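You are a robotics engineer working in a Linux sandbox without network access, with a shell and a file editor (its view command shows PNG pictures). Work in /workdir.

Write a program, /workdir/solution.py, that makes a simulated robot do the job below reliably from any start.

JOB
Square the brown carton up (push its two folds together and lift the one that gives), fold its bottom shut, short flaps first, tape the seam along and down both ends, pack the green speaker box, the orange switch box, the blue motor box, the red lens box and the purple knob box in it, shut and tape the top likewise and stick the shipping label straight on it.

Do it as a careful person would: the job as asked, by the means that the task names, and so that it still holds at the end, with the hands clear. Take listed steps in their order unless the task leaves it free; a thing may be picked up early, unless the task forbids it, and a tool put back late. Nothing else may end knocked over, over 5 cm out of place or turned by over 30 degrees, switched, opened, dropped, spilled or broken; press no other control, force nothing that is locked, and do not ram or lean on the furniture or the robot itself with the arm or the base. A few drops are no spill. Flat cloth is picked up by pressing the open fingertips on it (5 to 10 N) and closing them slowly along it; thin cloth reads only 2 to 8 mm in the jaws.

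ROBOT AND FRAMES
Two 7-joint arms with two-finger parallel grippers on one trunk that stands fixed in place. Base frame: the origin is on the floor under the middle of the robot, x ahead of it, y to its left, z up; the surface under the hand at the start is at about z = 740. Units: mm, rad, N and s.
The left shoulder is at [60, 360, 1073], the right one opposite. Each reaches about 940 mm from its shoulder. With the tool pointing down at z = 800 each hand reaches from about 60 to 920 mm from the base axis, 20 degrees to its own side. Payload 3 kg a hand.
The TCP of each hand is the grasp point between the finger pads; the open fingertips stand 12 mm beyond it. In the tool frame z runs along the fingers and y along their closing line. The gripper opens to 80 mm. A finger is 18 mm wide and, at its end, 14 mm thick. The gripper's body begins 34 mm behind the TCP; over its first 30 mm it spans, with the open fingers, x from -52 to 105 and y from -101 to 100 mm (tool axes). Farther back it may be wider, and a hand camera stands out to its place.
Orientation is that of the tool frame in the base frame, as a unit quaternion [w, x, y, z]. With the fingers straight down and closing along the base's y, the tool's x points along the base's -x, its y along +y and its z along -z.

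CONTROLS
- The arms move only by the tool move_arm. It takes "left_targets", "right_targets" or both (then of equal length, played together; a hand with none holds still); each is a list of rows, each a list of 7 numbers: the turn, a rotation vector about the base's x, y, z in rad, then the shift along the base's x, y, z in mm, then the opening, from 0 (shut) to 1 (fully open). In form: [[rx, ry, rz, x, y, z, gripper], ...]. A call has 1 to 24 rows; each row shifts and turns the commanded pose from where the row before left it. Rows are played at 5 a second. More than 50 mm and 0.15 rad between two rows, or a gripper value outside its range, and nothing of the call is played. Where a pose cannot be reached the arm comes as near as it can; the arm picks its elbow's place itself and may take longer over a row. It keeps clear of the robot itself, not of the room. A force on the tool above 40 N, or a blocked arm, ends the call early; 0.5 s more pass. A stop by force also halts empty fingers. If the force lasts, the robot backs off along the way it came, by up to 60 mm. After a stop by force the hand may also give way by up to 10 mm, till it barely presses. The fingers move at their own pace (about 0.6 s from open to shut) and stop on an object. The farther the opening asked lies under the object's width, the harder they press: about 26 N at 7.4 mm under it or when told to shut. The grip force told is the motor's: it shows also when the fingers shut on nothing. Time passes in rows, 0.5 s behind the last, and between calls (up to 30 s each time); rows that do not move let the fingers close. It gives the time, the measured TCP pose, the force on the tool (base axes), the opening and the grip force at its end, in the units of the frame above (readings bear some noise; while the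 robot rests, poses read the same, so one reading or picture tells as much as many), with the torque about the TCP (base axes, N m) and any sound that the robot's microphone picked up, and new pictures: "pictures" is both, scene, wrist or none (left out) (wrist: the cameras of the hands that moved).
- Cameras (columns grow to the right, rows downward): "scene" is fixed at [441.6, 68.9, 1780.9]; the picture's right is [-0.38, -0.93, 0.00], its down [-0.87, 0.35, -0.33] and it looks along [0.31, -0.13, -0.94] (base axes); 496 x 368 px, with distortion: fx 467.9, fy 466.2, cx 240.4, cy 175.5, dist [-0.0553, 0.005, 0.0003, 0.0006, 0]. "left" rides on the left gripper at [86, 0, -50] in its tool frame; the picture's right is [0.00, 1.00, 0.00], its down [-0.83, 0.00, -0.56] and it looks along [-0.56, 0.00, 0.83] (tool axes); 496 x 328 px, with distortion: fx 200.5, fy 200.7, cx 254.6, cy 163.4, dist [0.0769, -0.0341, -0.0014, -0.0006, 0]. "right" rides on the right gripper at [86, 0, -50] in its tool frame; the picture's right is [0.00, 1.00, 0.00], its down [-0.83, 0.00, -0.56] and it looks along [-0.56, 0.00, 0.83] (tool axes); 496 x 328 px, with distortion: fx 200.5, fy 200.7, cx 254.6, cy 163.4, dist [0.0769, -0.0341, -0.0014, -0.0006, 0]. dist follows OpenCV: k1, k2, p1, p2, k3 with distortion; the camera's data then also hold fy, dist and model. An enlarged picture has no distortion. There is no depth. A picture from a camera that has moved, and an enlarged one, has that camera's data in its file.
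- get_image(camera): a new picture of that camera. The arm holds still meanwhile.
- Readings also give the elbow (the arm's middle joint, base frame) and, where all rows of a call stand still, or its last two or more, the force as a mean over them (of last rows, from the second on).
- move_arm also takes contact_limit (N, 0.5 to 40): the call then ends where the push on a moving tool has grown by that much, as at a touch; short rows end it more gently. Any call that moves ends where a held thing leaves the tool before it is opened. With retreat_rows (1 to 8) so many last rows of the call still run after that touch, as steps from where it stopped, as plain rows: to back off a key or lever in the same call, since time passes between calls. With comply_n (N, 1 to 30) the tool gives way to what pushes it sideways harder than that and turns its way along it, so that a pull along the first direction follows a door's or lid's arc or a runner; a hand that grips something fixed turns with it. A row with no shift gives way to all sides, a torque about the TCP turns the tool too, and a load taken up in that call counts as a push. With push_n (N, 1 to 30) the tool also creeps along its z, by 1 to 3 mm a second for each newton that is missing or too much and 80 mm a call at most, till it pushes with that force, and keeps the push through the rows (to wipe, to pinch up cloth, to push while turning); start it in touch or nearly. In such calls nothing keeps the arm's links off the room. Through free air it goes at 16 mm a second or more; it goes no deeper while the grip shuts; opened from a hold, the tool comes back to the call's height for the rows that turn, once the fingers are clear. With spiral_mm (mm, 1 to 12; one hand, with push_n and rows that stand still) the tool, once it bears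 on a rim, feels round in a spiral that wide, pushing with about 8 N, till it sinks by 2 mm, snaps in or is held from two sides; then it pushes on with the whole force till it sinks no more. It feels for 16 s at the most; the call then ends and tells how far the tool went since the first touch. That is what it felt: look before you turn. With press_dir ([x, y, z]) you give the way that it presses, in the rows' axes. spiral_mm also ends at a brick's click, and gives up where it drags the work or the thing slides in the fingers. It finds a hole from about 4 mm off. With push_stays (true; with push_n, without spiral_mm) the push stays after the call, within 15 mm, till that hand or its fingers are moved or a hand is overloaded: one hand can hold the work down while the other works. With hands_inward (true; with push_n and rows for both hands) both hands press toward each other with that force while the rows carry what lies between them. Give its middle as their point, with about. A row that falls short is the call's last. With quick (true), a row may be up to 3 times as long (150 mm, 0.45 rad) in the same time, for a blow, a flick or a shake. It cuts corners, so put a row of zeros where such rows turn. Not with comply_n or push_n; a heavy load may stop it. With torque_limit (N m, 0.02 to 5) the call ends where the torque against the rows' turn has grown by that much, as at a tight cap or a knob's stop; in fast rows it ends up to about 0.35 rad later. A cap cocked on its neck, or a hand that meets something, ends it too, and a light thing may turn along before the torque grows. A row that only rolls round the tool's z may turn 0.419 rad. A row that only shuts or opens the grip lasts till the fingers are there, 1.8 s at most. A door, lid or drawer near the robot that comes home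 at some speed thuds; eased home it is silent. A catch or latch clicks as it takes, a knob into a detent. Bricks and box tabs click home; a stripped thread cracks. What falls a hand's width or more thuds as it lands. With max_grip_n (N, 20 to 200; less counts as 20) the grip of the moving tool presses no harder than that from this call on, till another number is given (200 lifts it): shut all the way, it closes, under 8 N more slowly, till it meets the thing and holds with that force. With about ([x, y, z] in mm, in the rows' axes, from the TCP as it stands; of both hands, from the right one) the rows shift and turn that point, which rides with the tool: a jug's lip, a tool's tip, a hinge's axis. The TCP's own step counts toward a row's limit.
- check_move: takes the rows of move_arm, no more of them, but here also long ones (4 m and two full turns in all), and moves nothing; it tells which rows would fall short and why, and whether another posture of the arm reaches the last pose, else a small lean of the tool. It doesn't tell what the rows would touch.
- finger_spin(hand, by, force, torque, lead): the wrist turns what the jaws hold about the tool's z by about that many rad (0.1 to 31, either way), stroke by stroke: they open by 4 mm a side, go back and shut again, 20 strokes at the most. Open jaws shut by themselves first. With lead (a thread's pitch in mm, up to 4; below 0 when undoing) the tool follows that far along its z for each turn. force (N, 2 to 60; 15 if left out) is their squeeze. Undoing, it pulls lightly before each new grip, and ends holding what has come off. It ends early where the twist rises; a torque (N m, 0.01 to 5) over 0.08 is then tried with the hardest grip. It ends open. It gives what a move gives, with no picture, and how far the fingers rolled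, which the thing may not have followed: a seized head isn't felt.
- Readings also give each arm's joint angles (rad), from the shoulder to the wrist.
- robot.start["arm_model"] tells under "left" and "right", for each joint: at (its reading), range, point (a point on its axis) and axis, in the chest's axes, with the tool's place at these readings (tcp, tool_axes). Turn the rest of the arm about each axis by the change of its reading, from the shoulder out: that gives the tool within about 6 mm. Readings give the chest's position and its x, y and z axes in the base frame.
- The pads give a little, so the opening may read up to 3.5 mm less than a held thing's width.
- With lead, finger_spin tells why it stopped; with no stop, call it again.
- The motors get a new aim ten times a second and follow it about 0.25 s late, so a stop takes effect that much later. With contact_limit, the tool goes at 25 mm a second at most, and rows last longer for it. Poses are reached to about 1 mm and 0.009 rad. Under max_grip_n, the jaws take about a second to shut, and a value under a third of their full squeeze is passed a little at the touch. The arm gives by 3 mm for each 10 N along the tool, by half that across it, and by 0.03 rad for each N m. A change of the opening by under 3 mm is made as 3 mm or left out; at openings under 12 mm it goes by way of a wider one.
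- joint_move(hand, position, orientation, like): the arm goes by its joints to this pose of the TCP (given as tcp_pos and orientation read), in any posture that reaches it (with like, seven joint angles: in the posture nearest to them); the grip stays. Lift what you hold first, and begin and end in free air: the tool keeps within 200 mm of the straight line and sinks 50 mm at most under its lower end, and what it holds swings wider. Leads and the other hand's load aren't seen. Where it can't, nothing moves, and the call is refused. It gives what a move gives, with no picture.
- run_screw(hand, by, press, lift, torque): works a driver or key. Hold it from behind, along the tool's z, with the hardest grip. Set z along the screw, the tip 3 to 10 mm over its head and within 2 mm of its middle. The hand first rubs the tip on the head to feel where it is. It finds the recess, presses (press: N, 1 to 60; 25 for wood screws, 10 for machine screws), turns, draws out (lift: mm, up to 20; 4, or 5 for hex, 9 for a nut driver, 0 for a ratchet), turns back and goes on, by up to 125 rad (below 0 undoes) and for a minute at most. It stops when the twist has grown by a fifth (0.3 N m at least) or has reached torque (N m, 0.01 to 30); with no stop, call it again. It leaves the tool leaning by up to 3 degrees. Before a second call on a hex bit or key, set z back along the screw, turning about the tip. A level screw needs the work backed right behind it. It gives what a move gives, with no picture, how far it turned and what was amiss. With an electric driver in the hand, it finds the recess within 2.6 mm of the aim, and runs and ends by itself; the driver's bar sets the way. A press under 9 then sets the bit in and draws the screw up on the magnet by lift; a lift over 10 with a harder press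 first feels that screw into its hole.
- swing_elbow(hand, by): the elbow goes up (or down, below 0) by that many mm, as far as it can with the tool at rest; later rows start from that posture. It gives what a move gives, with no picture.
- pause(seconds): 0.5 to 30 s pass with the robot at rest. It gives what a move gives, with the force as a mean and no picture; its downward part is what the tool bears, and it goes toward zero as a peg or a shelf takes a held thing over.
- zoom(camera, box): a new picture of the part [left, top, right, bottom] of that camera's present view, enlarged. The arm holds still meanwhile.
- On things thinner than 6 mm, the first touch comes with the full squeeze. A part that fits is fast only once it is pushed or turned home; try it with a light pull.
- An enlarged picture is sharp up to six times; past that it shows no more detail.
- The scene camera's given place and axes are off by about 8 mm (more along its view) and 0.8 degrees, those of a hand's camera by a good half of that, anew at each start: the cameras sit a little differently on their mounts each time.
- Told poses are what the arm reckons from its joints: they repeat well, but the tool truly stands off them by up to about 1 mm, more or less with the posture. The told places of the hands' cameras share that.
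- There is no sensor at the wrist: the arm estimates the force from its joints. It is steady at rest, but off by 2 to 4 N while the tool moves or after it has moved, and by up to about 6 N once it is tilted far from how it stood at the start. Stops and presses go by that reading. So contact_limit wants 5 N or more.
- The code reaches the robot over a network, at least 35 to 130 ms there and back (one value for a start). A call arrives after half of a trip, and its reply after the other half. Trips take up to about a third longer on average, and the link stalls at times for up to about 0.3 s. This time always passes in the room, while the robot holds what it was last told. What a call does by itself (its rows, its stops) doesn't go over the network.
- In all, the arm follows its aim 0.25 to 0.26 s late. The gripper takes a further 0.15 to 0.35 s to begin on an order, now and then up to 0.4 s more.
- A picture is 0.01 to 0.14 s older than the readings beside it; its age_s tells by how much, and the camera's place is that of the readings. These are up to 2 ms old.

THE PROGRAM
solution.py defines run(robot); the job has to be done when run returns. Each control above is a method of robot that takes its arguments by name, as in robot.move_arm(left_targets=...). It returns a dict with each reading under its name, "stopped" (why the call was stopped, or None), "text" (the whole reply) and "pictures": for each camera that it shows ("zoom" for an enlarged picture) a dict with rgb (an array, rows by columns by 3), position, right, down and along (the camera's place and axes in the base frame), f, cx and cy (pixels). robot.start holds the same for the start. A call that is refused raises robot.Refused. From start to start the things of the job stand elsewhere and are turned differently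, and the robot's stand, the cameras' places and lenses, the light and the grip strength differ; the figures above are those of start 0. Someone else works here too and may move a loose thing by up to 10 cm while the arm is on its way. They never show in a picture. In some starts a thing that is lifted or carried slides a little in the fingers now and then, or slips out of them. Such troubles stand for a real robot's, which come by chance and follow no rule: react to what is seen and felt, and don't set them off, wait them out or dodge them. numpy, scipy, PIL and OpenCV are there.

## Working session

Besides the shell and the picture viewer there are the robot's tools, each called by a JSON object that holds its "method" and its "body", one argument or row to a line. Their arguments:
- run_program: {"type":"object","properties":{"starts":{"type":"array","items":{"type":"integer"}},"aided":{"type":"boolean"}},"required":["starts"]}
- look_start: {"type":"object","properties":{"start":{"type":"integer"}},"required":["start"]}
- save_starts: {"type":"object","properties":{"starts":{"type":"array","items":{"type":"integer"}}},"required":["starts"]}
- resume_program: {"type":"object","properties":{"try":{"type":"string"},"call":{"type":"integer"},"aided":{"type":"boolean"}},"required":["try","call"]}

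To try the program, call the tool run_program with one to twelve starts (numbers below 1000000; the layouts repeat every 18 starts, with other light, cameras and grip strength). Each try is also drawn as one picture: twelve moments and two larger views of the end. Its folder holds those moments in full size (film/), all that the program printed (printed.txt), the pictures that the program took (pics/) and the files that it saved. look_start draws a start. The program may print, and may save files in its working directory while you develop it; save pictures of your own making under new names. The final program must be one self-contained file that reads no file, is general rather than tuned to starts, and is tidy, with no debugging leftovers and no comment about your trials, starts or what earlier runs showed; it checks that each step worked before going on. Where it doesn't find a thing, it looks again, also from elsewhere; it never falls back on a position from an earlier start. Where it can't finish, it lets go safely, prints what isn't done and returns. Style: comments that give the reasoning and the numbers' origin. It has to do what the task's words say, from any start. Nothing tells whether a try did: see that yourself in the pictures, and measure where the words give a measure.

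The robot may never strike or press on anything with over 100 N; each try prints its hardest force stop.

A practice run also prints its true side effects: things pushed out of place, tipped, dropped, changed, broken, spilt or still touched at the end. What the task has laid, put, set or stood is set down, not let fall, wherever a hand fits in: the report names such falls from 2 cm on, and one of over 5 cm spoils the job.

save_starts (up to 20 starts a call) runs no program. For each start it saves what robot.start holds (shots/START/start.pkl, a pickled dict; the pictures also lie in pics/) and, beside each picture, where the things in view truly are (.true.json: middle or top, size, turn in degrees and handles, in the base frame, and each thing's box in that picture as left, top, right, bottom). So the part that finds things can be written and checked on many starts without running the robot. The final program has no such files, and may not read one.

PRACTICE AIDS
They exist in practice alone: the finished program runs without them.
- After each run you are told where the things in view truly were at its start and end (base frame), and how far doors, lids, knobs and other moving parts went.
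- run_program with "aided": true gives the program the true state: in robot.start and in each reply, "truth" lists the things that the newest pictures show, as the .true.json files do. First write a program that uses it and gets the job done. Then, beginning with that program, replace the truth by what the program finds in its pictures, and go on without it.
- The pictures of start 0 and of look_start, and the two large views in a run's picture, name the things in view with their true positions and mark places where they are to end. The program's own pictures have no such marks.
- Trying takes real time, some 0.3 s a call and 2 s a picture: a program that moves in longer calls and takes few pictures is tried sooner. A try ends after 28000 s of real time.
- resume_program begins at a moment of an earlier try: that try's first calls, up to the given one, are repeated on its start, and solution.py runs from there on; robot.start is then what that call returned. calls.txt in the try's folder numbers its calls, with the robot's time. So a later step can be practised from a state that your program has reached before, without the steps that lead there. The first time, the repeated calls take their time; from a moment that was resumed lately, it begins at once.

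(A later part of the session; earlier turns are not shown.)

```bash
cd /workdir; ls; wc -l src/* dev/*
```

```text
__pycache__
dev
pics
runs
shots
solution.py
src
start0
tmp
  146 src/a_core.py
  167 src/c_carton.py
   58 src/d_tape.py
   48 src/e_boxes.py
   44 dev/dbg.py
   17 dev/e1.py
   18 dev/e10.py
   25 dev/e11.py
   20 dev/e12.py
   20 dev/e13.py
   32 dev/e14.py
   20 dev/e15.py
   23 dev/e16.py
   18 dev/e17.py
   21 dev/e18.py
   14 dev/e19.py
   18 dev/e2.py
   12 dev/e20.py
   15 dev/e21.py
   31 dev/e22.py
   16 dev/e23.py
   21 dev/e24.py
   29 dev/e25.py
   29 dev/e26.py
   34 dev/e27.py
   13 dev/e28.py
    5 dev/e29.py
   50 dev/e3.py
   12 dev/e30.py
    8 dev/e31.py
   16 dev/e4.py
   18 dev/e5.py
   11 dev/e6.py
   19 dev/e7.py
   45 dev/e8.py
   54 dev/e9.py
   44 dev/kin.py
  114 dev/lib0.py
    3 dev/mk.sh
   73 dev/mock.py
   39 dev/plan.py
 1420 total
```

```bash
cd /workdir; cat src/a_core.py src/c_carton.py
```

```text
import cv2
import numpy as np
from scipy.optimize import least_squares
from scipy.spatial.transform import Rotation

EX, EY, EZ = np.eye(3)
HANDS = ("left", "right")
SIDE = {"left": 1, "right": -1}


class Trouble(Exception):
    """A step did not work and could not be put right."""


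# ---------------------------------------------------------------- geometry

def vec(*values):
    return np.array(values, float)


def unit(v):
    return np.asarray(v, float) / np.linalg.norm(v)


def sind(deg):
    return np.sin(np.radians(deg))


def cosd(deg):
    return np.cos(np.radians(deg))


def heading(deg):
    """Level unit vector, so many degrees to the left of straight ahead."""
    return vec(cosd(deg), sind(deg), 0)


def wrap(deg, period=360):
    return (deg + period / 2) % period - period / 2


def turn(axis, deg):
    return Rotation.from_rotvec(unit(axis) * np.radians(deg)).as_matrix()


def tool(along, camera_side):
    """Tool axes with the fingers along one direction and the camera toward another."""
    z = unit(along)
    x = unit(camera_side - z * np.dot(camera_side, z))
    return np.column_stack([x, np.cross(z, x), z])


def upright(camera_side, pitch=0):
    """Fingers down, then swung toward the camera's side by pitch degrees."""
    return tool(-EZ * cosd(pitch) + camera_side * sind(pitch),
                camera_side * cosd(pitch) + EZ * sind(pitch))


def placed(point, axes, part, grip=None):
    """The waypoint that puts a part of the tool (given in tool axes) on a point."""
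    return point - axes @ part, axes, grip


# ---------------------------------------------------------------- the arms

class Arms:
    """Moves both hands through waypoints (position, axes, opening) and keeps the readings."""

    def __init__(self, robot):
        self.robot = robot
        self.reading = robot.start
        self.sounds = ""
        self.aim = {}
        self.grip = {}
        for hand in HANDS:
            self.grip[hand] = min(1.0, self.width(hand) / 80)
            self.aim[hand] = (self.position(hand), self.axes(hand))

    def note(self, reply):
        if "left_tcp_pos" in reply:
            self.reading = reply
        self.sounds += "".join(line for line in reply["text"].split("\n") if line.startswith("heard"))
        return reply

    def position(self, hand):
        return vec(*self.reading[hand + "_tcp_pos"])

    def axes(self, hand):
        w, x, y, z = self.reading[hand + "_orientation"]
        return Rotation.from_quat([x, y, z, w]).as_matrix()

    def force(self, hand):
        return vec(*(self.reading.get(hand + "_mean force") or self.reading[hand + "_contact_force"]))

    def width(self, hand):
        return self.reading[hand + "_grip_width"]

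    def move(self, left=None, right=None, step=45, swing=0.14, may_stop=False, **options):
        """Play waypoints, both hands in step. None in a waypoint keeps what was.
        Returns False if a touch or the arm's reach ended the move, where that is allowed."""
        ways = {hand: way for hand, way in zip(HANDS, (left, right)) if way}
        rows = {hand: [] for hand in ways}
        for k in range(max(map(len, ways.values()))):
            legs = {}
            for hand, way in ways.items():
                point, axes, grip = (tuple(way[k]) + (None,))[:3] if k < len(way) else (None,) * 3
                old_point, old_axes = self.aim[hand]
                point = old_point if point is None else point
                axes = old_axes if axes is None else axes
                if grip is not None:
                    self.grip[hand] = grip
                legs[hand] = np.r_[Rotation.from_matrix(axes @ old_axes.T).as_rotvec(), point - old_point]
                self.aim[hand] = (point, axes)
            count = max(1, *(int(np.ceil(max(np.linalg.norm(leg[:3]) / swing, np.linalg.norm(leg[3:]) / step)))
                             for leg in legs.values()))
            for hand, leg in legs.items():
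                rows[hand] += [(leg / count).tolist() + [float(self.grip[hand])]] * count
        for first in range(0, len(rows[hand]), 24):
            targets = {hand + "_targets": rows[hand][first:first + 24] for hand in rows}
            reply = self.note(self.robot.move_arm(pictures="none", **targets, **options))
            if reply["stopped"] or "out of reach" in reply["text"]:
                for hand in ways:
                    self.aim[hand] = (self.position(hand), self.axes(hand))
                if may_stop:
                    return False
                raise Trouble("a move was cut short (%s)" % (reply["stopped"] or "out of reach"))
        return True

    def one(self, hand, *way, **options):
        return self.move(**{hand: way}, **options)

    def shift(self, hand, by, grip=None, **options):
        return self.one(hand, (self.aim[hand][0] + by, None, grip), **options)

    def set_grip(self, hand, grip):
        self.one(hand, (None, None, grip), (None, None), (None, None))

    def rest(self, seconds=0.5):
        self.note(self.robot.pause(seconds=seconds))

    def posture(self, hand, point, axes, joints):
        """Go by the joints into a known posture: the elbow drifts in straight moves."""
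        x, y, z, w = Rotation.from_matrix(axes).as_quat().tolist()
        self.note(self.robot.joint_move(hand=hand, position=point.tolist(),
                                        orientation=[w, x, y, z], like=list(joints)))
        self.aim[hand] = (point, axes)

# ---------------------------------------------------------------- the carton

TABLE = 740.0
# The carton's measures. Its hinges lie on the inner faces; heights count from the walls' middle.
HALF_LONG, HALF_WIDE, BOARD = 110.0, 75.0, 3.5
SHORT_HINGE, LONG_HINGE, FLAP = 46.0, 50.5, 76.0
SHUT_END, OPEN_END = LONG_HINGE + BOARD, LONG_HINGE + FLAP
# The work is done at one spot that both arms reach. The seam points 115 degrees to the left
# there: square to the robot, the right wrist would pass through its straight posture as it tapes.
SPOT, SEAM = vec(658, -5, 0), 115.0
ALONG, FAR = heading(SEAM), heading(SEAM - 90)
# The middle of the 4 mm rounding on the fingertips' edge, on the side away from the camera.
TIP_EDGE = vec(-5, 0, 8)


class Carton:
    """The standing carton's own frame: along the seam to the left, across it to the far side, and up."""

    def __init__(self, centre, seam, level):
        self.centre, self.seam, self.level = vec(*centre[:2], 0), seam, level
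        self.along, self.far = heading(seam), heading(seam - 90)

    def at(self, along, far, up):
        return self.centre + self.along * along + self.far * far + EZ * (self.level + up)

    def short_flap(self, hand):
        """Hinge and outward direction of the upper short flap on that hand's side."""
        return self.at(HALF_LONG * SIDE[hand], 0, SHORT_HINGE), self.along * SIDE[hand]

    def long_flap(self, hand):
        """The same for the long flap that the hand works: the far one is the left hand's."""
        return self.at(0, HALF_WIDE * SIDE[hand], LONG_HINGE), self.far * SIDE[hand]


def both(pose, *stops):
    """Waypoints for both hands from one rule, pose(hand, *stop)."""
    return {hand: [pose(hand, *stop) for stop in stops] for hand in HANDS}


def turn_carton(arms, top, half, first, last):
    """Take the shut carton between the open fingertips of both hands and turn it on the spot."""
    def pose(hand, bearing, gap, height):
        out = heading(bearing) * SIDE[hand]
        return placed(SPOT + out * (half + BOARD + gap) + EZ * (top + height), upright(out, -6), vec(-9, 0, 8), 0.9)

    arms.move(**both(pose, (first, 30, 45), (first, 30, -20)))
    arms.move(**both(pose, (first, -2, -20)), step=8)
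    arms.move(**both(pose, *[(b, -2, -20) for b in np.linspace(first, last, int(abs(last - first) / 6) + 2)]))
    arms.move(**both(pose, (last, 10, -20)), step=6)
    arms.move(**both(pose, (last, 30, 45)))


def tip_over(arms):
    """Lay the carton, which stands on its top flaps with the seam across, on its far side."""
    def pose(hand, angle, gap, back=0):
        out, tilt = EY * SIDE[hand], turn(EY, angle)
        height = OPEN_END * cosd(angle) + (HALF_WIDE + BOARD) * sind(angle) + 14 * min(1, 5 * sind(2 * angle))
        middle = SPOT + EX * angle / 3 + EZ * (TABLE + height)
        point = middle + out * (HALF_LONG + BOARD + gap) - tilt @ EX * (HALF_WIDE - 18 + back)
        return placed(point, tool(tilt @ EX * cosd(6) - out * sind(6), out), vec(-9, 0, 8), 0.75)

    def above(hand, pitch, x, z):
        out = EY * SIDE[hand]
        return vec(x, 175 * SIDE[hand], z), tool(turn(EY, pitch) @ EX, out), 0.75

    arms.move(**both(above, (90, 600, 1000), (45, 580, 960), (0, 570, 900)))
    arms.move(**both(pose, (0, 30)))
    arms.move(**both(pose, (0, -3)), step=8)
    say(arms, 'squeezed', J(arms, 'left'), J(arms, 'right'))
    arms.move(**both(pose, *[(a, -3) for a in (3, 6, *range(12, 85, 6), 87, 90)]))
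    say(arms, 'tipped', J(arms, 'left'), J(arms, 'right'))
    arms.move(**both(pose, (90, 10)), step=6)
    arms.move(**both(pose, (90, 30, 100)))
    return SPOT + EX * 30, EX


def stand_up(arms, middle, axis, foot):
    """Pinch the upper flap of the lying carton, swing it upright and set it on the spot.
    axis runs through the carton, away from the robot; foot is how far its far end stands out."""
    across = np.cross(EZ, axis)
    lying = np.column_stack([axis, across, EZ])
    yaw = wrap(SEAM - 90 - np.degrees(np.arctan2(axis[1], axis[0])))
    pinch = vec(-(OPEN_END - 13), 0, HALF_WIDE + BOARD / 2)

    def pose(angle, lift, grip, back=0):
        frame = turn(EZ, yaw * angle / 90) @ lying @ turn(EY, angle)
        height = foot * sind(angle) + (HALF_WIDE + BOARD) * cosd(angle) + lift
        centre = middle + (SPOT - middle) * angle / 90 + EZ * (TABLE + height)
        return centre + frame @ (pinch - EX * back), tool(frame[:, 0], frame[:, 1]), grip

    point, axes, _ = pose(0, 0, 0.5, 50)
    arms.one("left", (point + EZ * 110, turn(across, 45) @ axes, 0.5), (point, axes), pose(0, 0, 0.5))
    arms.set_grip("left", 0)
    arms.one("left", pose(0, 10, 0), *[pose(angle, 20, 0) for angle in range(6, 91, 6)])
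    say(arms, 'upright', J(arms, 'left'), arms.width('left'))
    arms.one("left", pose(90, 0, 0), step=5)
    arms.set_grip("left", 0.3)
    arms.one("left", pose(90, 70, 0.3))


def on_flap(hinge, out, angle, radius, off):
    """A point that far from the hinge and off the middle of a flap. Angle 0 stands, 90 is shut."""
    return hinge + (EZ * cosd(angle) - out * sind(angle)) * radius + (out * cosd(angle) + EZ * sind(angle)) * off


def spread_flaps(arms, carton):
    """Bend the top flaps out, opposite ones together so that the light carton stays."""
    def short(hand, angle, up=0):
        hinge, out = carton.short_flap(hand)
        return placed(on_flap(hinge, out, angle, 56, -6) + EZ * up, upright(out), vec(5, 0, 8), 0)

    def long(hand, angle, up=0):
        hinge, out = carton.long_flap(hand)
        pitch = np.interp(angle, (-90, 0), (10, -10) if hand == "left" else (-15, -20))
        return placed(on_flap(hinge, out, angle, 56, -6) + EZ * up, upright(out, pitch), vec(5, 0, 8), 0)

    for pose, most in ((short, -108), (long, -95)):
        arms.move(**both(pose, (6, 60), (6,), *[(a,) for a in np.linspace(0, most, 12)]))
        arms.rest(4)
        arms.move(**both(pose, *[(a,) for a in np.linspace(most, -35, 8)], (-35, 70)))
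        peek(arms); print(angles())


def shut_flaps(arms, carton, deepest):
    """Fold the four upper flaps shut, short ones first. The left hand ends holding the long ones."""
    def short(hand, angle, up=0, away=0):
        hinge, out = carton.short_flap(hand)
        if angle < 0:
            point = on_flap(hinge, out, angle, FLAP, 0) + out * 2 - EZ * 17
        else:
            point = on_flap(hinge, out, angle, max(44, 58 - angle / 2), 2) - EZ * 14 * min(0, cosd(angle))
        return placed(point + EZ * up + out * away, upright(carton.far * SIDE[hand]), vec(0, 54, 12), 1.0)

    def hold_shorts(up):
        return placed(carton.at(0, -42, SHORT_HINGE + up), upright(-carton.far, -4), vec(0, 0, 12), 1.0)

    def long(hand, angle, up=0, away=0):
        hinge, out = carton.long_flap(hand)
        if angle < 0:
            point = on_flap(hinge, out, angle, FLAP, 0) + out * 6 - EZ * 15
        else:
            point = on_flap(hinge, out, angle, max(54, 60 - angle / 3), 6)
        point = point + EZ * up + out * away + carton.along * (35 if hand == "left" else -55)
        pitch = np.interp(angle, (-70, 0, 64), (8, -5, -35) if hand == "left" else (0, 0, -22))
        return placed(point, upright(out, pitch), TIP_EDGE, 0)

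    rise = [(-70, 90, 16), (-70, 0, 16), *[(a,) for a in range(-70, 0, 10)]]
    arms.move(**both(short, *rise, *[(a,) for a in np.linspace(0, deepest, 12)]))
    arms.rest(20); say(arms, 'shorts', angles())
    arms.move(**both(short, (90,), (70,), (50,), (50, 70))); peek(arms); print(angles())
    arms.move(left=[(arms.aim["left"][0] + (carton.along + carton.far) * 60, None), long("left", *rise[0])],
              right=[(None, None), hold_shorts(95)])
    arms.one("right", hold_shorts(45), hold_shorts(-2), step=12); say(arms, 'hold', angles())
    arms.one("left", *[long("left", *stop) for stop in rise[1:]], *[long("left", a) for a in range(0, 65, 8)]); say(arms, 'far', angles())
    arms.one("right", hold_shorts(95), *[long("right", *stop) for stop in rise]); say(arms, 'near', angles())
    arms.move(left=[long("left", max(64, a)) for a in range(0, 91, 9)], right=[long("right", a) for a in range(0, 91, 9)])
    arms.rest(15); say(arms, 'longs', angles())
    arms.one("left", long("left", 60), long("left", 40), long("left", 40, 50), hold_seam(carton, 90), hold_seam(carton, 50)); say(arms, 'hop', angles())
    arms.one("left", hold_seam(carton, -5), step=8); say(arms, 'held', angles())
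    arms.one("right", long("right", 90, 100))


def hold_seam(carton, up):
    """The left fingertips on both long flaps, at the seam's left end."""
    axes = tool(-carton.along * cosd(40) - EZ * sind(40), EZ)
    return placed(carton.at(85, 0, SHUT_END + up), axes, vec(-9, 0, 10), 0.75)
```

```bash
cd /workdir; cat src/d_tape.py src/e_boxes.py dev/dbg.py dev/e31.py dev/mk.sh
```

```text
# ---------------------------------------------------------------- the tape gun

def gun_axes(ahead, left):
    return tool(-np.cross(ahead, left) * cosd(26) + ahead * sind(26), ahead)


def roller_at(point, along, lean):
    ahead, left = -EZ * sind(lean) - along * cosd(lean), EZ * cosd(lean) - along * sind(lean)
    return point - 189 * ahead + 35 * left, gun_axes(ahead, left)


GUN_WAY = (vec(680, -400, 1050), gun_axes(heading(50), heading(140)))


def lay_gun_down(arms, point, axes):
    arms.one("right", GUN_WAY, (point + EZ * 130, axes), (point + EZ * 15, axes), step=30, swing=0.1)
    arms.one("right", (point + EZ, axes), step=5)
    arms.set_grip("right", 0.6)
    arms.shift("right", EZ * 160)


def take_gun(arms, point, axes):
    arms.one("right", (vec(620, -350, 1050), None, 0.6), (None, upright(-EX)))
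    arms.posture("right", point + EZ * 200, axes, (1.2, 1.0, -1.35, 2.2, 1.75, 0.9, 1.7))
    arms.one("right", (point + EZ * 12, axes))
    arms.one("right", (point, axes), step=5)
    arms.set_grip("right", 0)
    arms.shift("right", EZ * 40, step=10)
    arms.one("right", (point + EZ * 130, axes), GUN_WAY, step=30, swing=0.1)


def lay_strip(arms, carton):
    def wall(depth, gap):
        return roller_at(carton.at(-(HALF_LONG + BOARD + 12.5 + gap), 0, SHUT_END - depth + gap * 0.4), carton.along, 143)

    def seam(along, gap):
        return roller_at(carton.at(along, 0, SHUT_END + 12.5 + gap), carton.along, 110)

    arms.one("right", wall(-80, 45), wall(50, 25), step=30, swing=0.1)
    for depth in (48, 30, 10):
        arms.one("right", wall(depth, 6), step=10)
        for gap in np.arange(1, -7, -1.5):
            arms.sounds = ""
            arms.one("right", wall(depth, gap), step=3)
            if "rip" in arms.sounds:
                break
        say(arms, 'wall %d %.1f' % (depth, gap))
        arms.one("right", wall(depth, 6), step=5)
    arms.one("right", wall(-15, 4), seam(-104, 5), step=10, swing=0.06)
    for gap in np.arange(1, -8, -1.5):
        arms.one("right", seam(-104, gap), step=3)
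        if "rip" in arms.sounds:
            break
    say(arms, 'top %.1f' % gap)
    for along in range(-84, 17, 20):
        arms.one("right", seam(along, gap - 2), step=7); say(arms, along)
    arms.one("right", seam(along, 100), seam(-150, 110), step=20)

# ---------------------------------------------------------------- the boxes

LEFT_SHOULDER = vec(60, 360, 1073)
BOX_TOP, BOX_PITCH = TABLE + 34, 23
# For each box in turn: the grasp point along the seam and its height as it is let go, and the hand's roll.
PLACES = ((50, 787, 27), (-56, 791, -27), (0, 776, 0), (52, 819, 18), (-52, 820, -18))


def box_grasp(centre, yaw):
    bearing = np.degrees(np.arctan2(*(centre - LEFT_SHOULDER)[1::-1]))
    camera = bearing + 50 + wrap(yaw - bearing - 50, 180)
    return vec(*centre[:2], BOX_TOP - 4), upright(heading(camera), BOX_PITCH)


def pack_box(arms, centre, yaw, place):
    point, axes = box_grasp(centre, yaw)
    arms.one("left", (vec(*point[:2], 930), axes, 1.0), (point, axes))
    arms.set_grip("left", 0)
    say(arms, 'gripped', arms.width('left'))
    along, height, roll = place
    axes = turn(FAR, roll) @ upright(FAR, BOX_PITCH)
    target = SPOT + ALONG * along + FAR * (13 if roll else 17) + EZ * height
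    arms.one("left", (vec(*point[:2], 950), None), (vec(*target[:2], 950), axes), (target + EZ * 30, axes))
    arms.one("left", (target, axes), step=8)
    say(arms, 'down', J(arms, 'left'))
    arms.set_grip("left", 0.74)
    arms.one("left", (vec(*target[:2], 950), None))


def widen_gap(arms):
    axes = upright(FAR, BOX_PITCH)
    point = SPOT + FAR * 17 + EZ * 782
    arms.one("left", (point + EZ * 140, axes, 0), (point, axes))
    for grip in (0.3, 0.6, 0.9): arms.set_grip("left", grip)
    say(arms, 'widened', arms.width('left'))
    arms.set_grip("left", 0.6)
    arms.shift("left", EZ * 170)


def draw_nearer(arms, centre):
    out = unit(vec(*(centre - LEFT_SHOULDER)[:2], 0))
    def pose(back, up):
        return placed(vec(*centre[:2], BOX_TOP + up) - out * back, upright(out, 35), vec(-9, 0, 12), 0.15)
    arms.one("left", pose(20, 120), pose(0, 10))
    arms.one("left", pose(0, -3), step=5); say(arms, 'pressed')
    arms.one("left", pose(110, -3), step=15); say(arms, 'drawn')
    arms.one("left", pose(110, 150))

# ---- dev only
np.set_printoptions(precision=1, suppress=True, linewidth=200)
TRUTH = {}
_note = Arms.note
def note(self, reply):
    for t in reply.get('truth') or []: TRUTH[t['name']] = t
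    if 'out of reach' in reply['text'] or reply.get('stopped'):
        print('   !', reply.get('stopped') or '', [l[l.find('row'):][:130] for l in reply['text'].split('\n') if 'out of reach' in l])
    return _note(self, reply)
Arms.note = note
_init = Arms.__init__
def init(self, robot):
    _init(self, robot)
    for t in robot.start.get('truth') or []: TRUTH[t['name']] = t
    for h in HANDS:
        if robot.start[h + '_finger_force'] > 5: self.grip[h] = 0.0
Arms.__init__ = init
def angles():
    out = []
    for n, t in TRUTH.items():
        if 'now' in t: out.append(''.join(w[0] for w in n.replace('brown carton ', '').replace('back', 'Back').split()) + '=%d' % t['now'])
    c = TRUTH.get('brown carton')
    return ' '.join(sorted(out)) + (' | %s yaw %s tilt %s' % (true_centre(), c['yaw'], c['tilt']) if c else '')
def true_centre():
    a, b = TRUTH.get('brown carton'), TRUTH.get('brown carton back wall')
    return (vec(*a['centre']) + vec(*b['centre'])) / 2 if a and b else None
def peek(arms, cam='scene'):
    return arms.note(arms.robot.get_image(camera=cam))['pictures'][cam]
def J(arms, h): return np.array2string(np.array(arms.reading[h + '_joint angles']), precision=2)
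def proj(pic, P):
    d = np.asarray(P, float) - pic['position']; z = d @ pic['along']; x = d @ pic['right'] / z; y = d @ pic['down'] / z
    k = pic.get('dist', np.zeros(5)); r2 = x * x + y * y; s = 1 + k[0] * r2 + k[1] * r2 * r2
    return np.stack([pic['f'] * x * s + pic['cx'], pic.get('fy', pic['f']) * y * s + pic['cy']], -1)
def zoom(arms, P, size, cam='scene'):
    pic = peek(arms, cam); c = proj(pic, P); H, W = pic['rgb'].shape[:2]
    hh = size * H / W; l = min(max(c[0] - size / 2, 0), W - size); t = min(max(c[1] - hh / 2, 0), H - hh)
    arms.note(arms.robot.zoom(camera=cam, box=[int(l), int(t), int(l + size), int(t + hh)]))
def say(arms, tag, *more):
    print(tag, 'L', arms.force('left'), 'R', arms.force('right'), arms.sounds, *more); arms.sounds = ''
def true_carton(arms):
    if not TRUTH: return Carton(SPOT, SEAM, 792.3)
    peek(arms); c = true_centre()
    return Carton(c, SEAM + wrap(TRUTH['brown carton']['yaw'] - SEAM, 180), 792.3 if c[2] < 830 else 866.5)
def run(robot):
    arms = Arms(robot); c = true_carton(arms)
    shut_flaps(arms, c, 112)
    a = heading(10); P = vec(585, -438, 769) + a * 45; G = gun_axes(a, np.cross(EZ, a))
    c = true_carton(arms)
    take_gun(arms, P, G); lay_strip(arms, c); lay_gun_down(arms, P, G)
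    arms.one('left', hold_seam(c, 20), step=6); arms.one('left', hold_seam(c, 150), (vec(600, 250, 1050), None))
    zoom(arms, SPOT + EZ * 850, 200); print(angles())
#!/bin/bash
# mk.sh files... -> solution.py
cd /workdir; cat "$@" > solution.py; python3 -m py_compile solution.py
```

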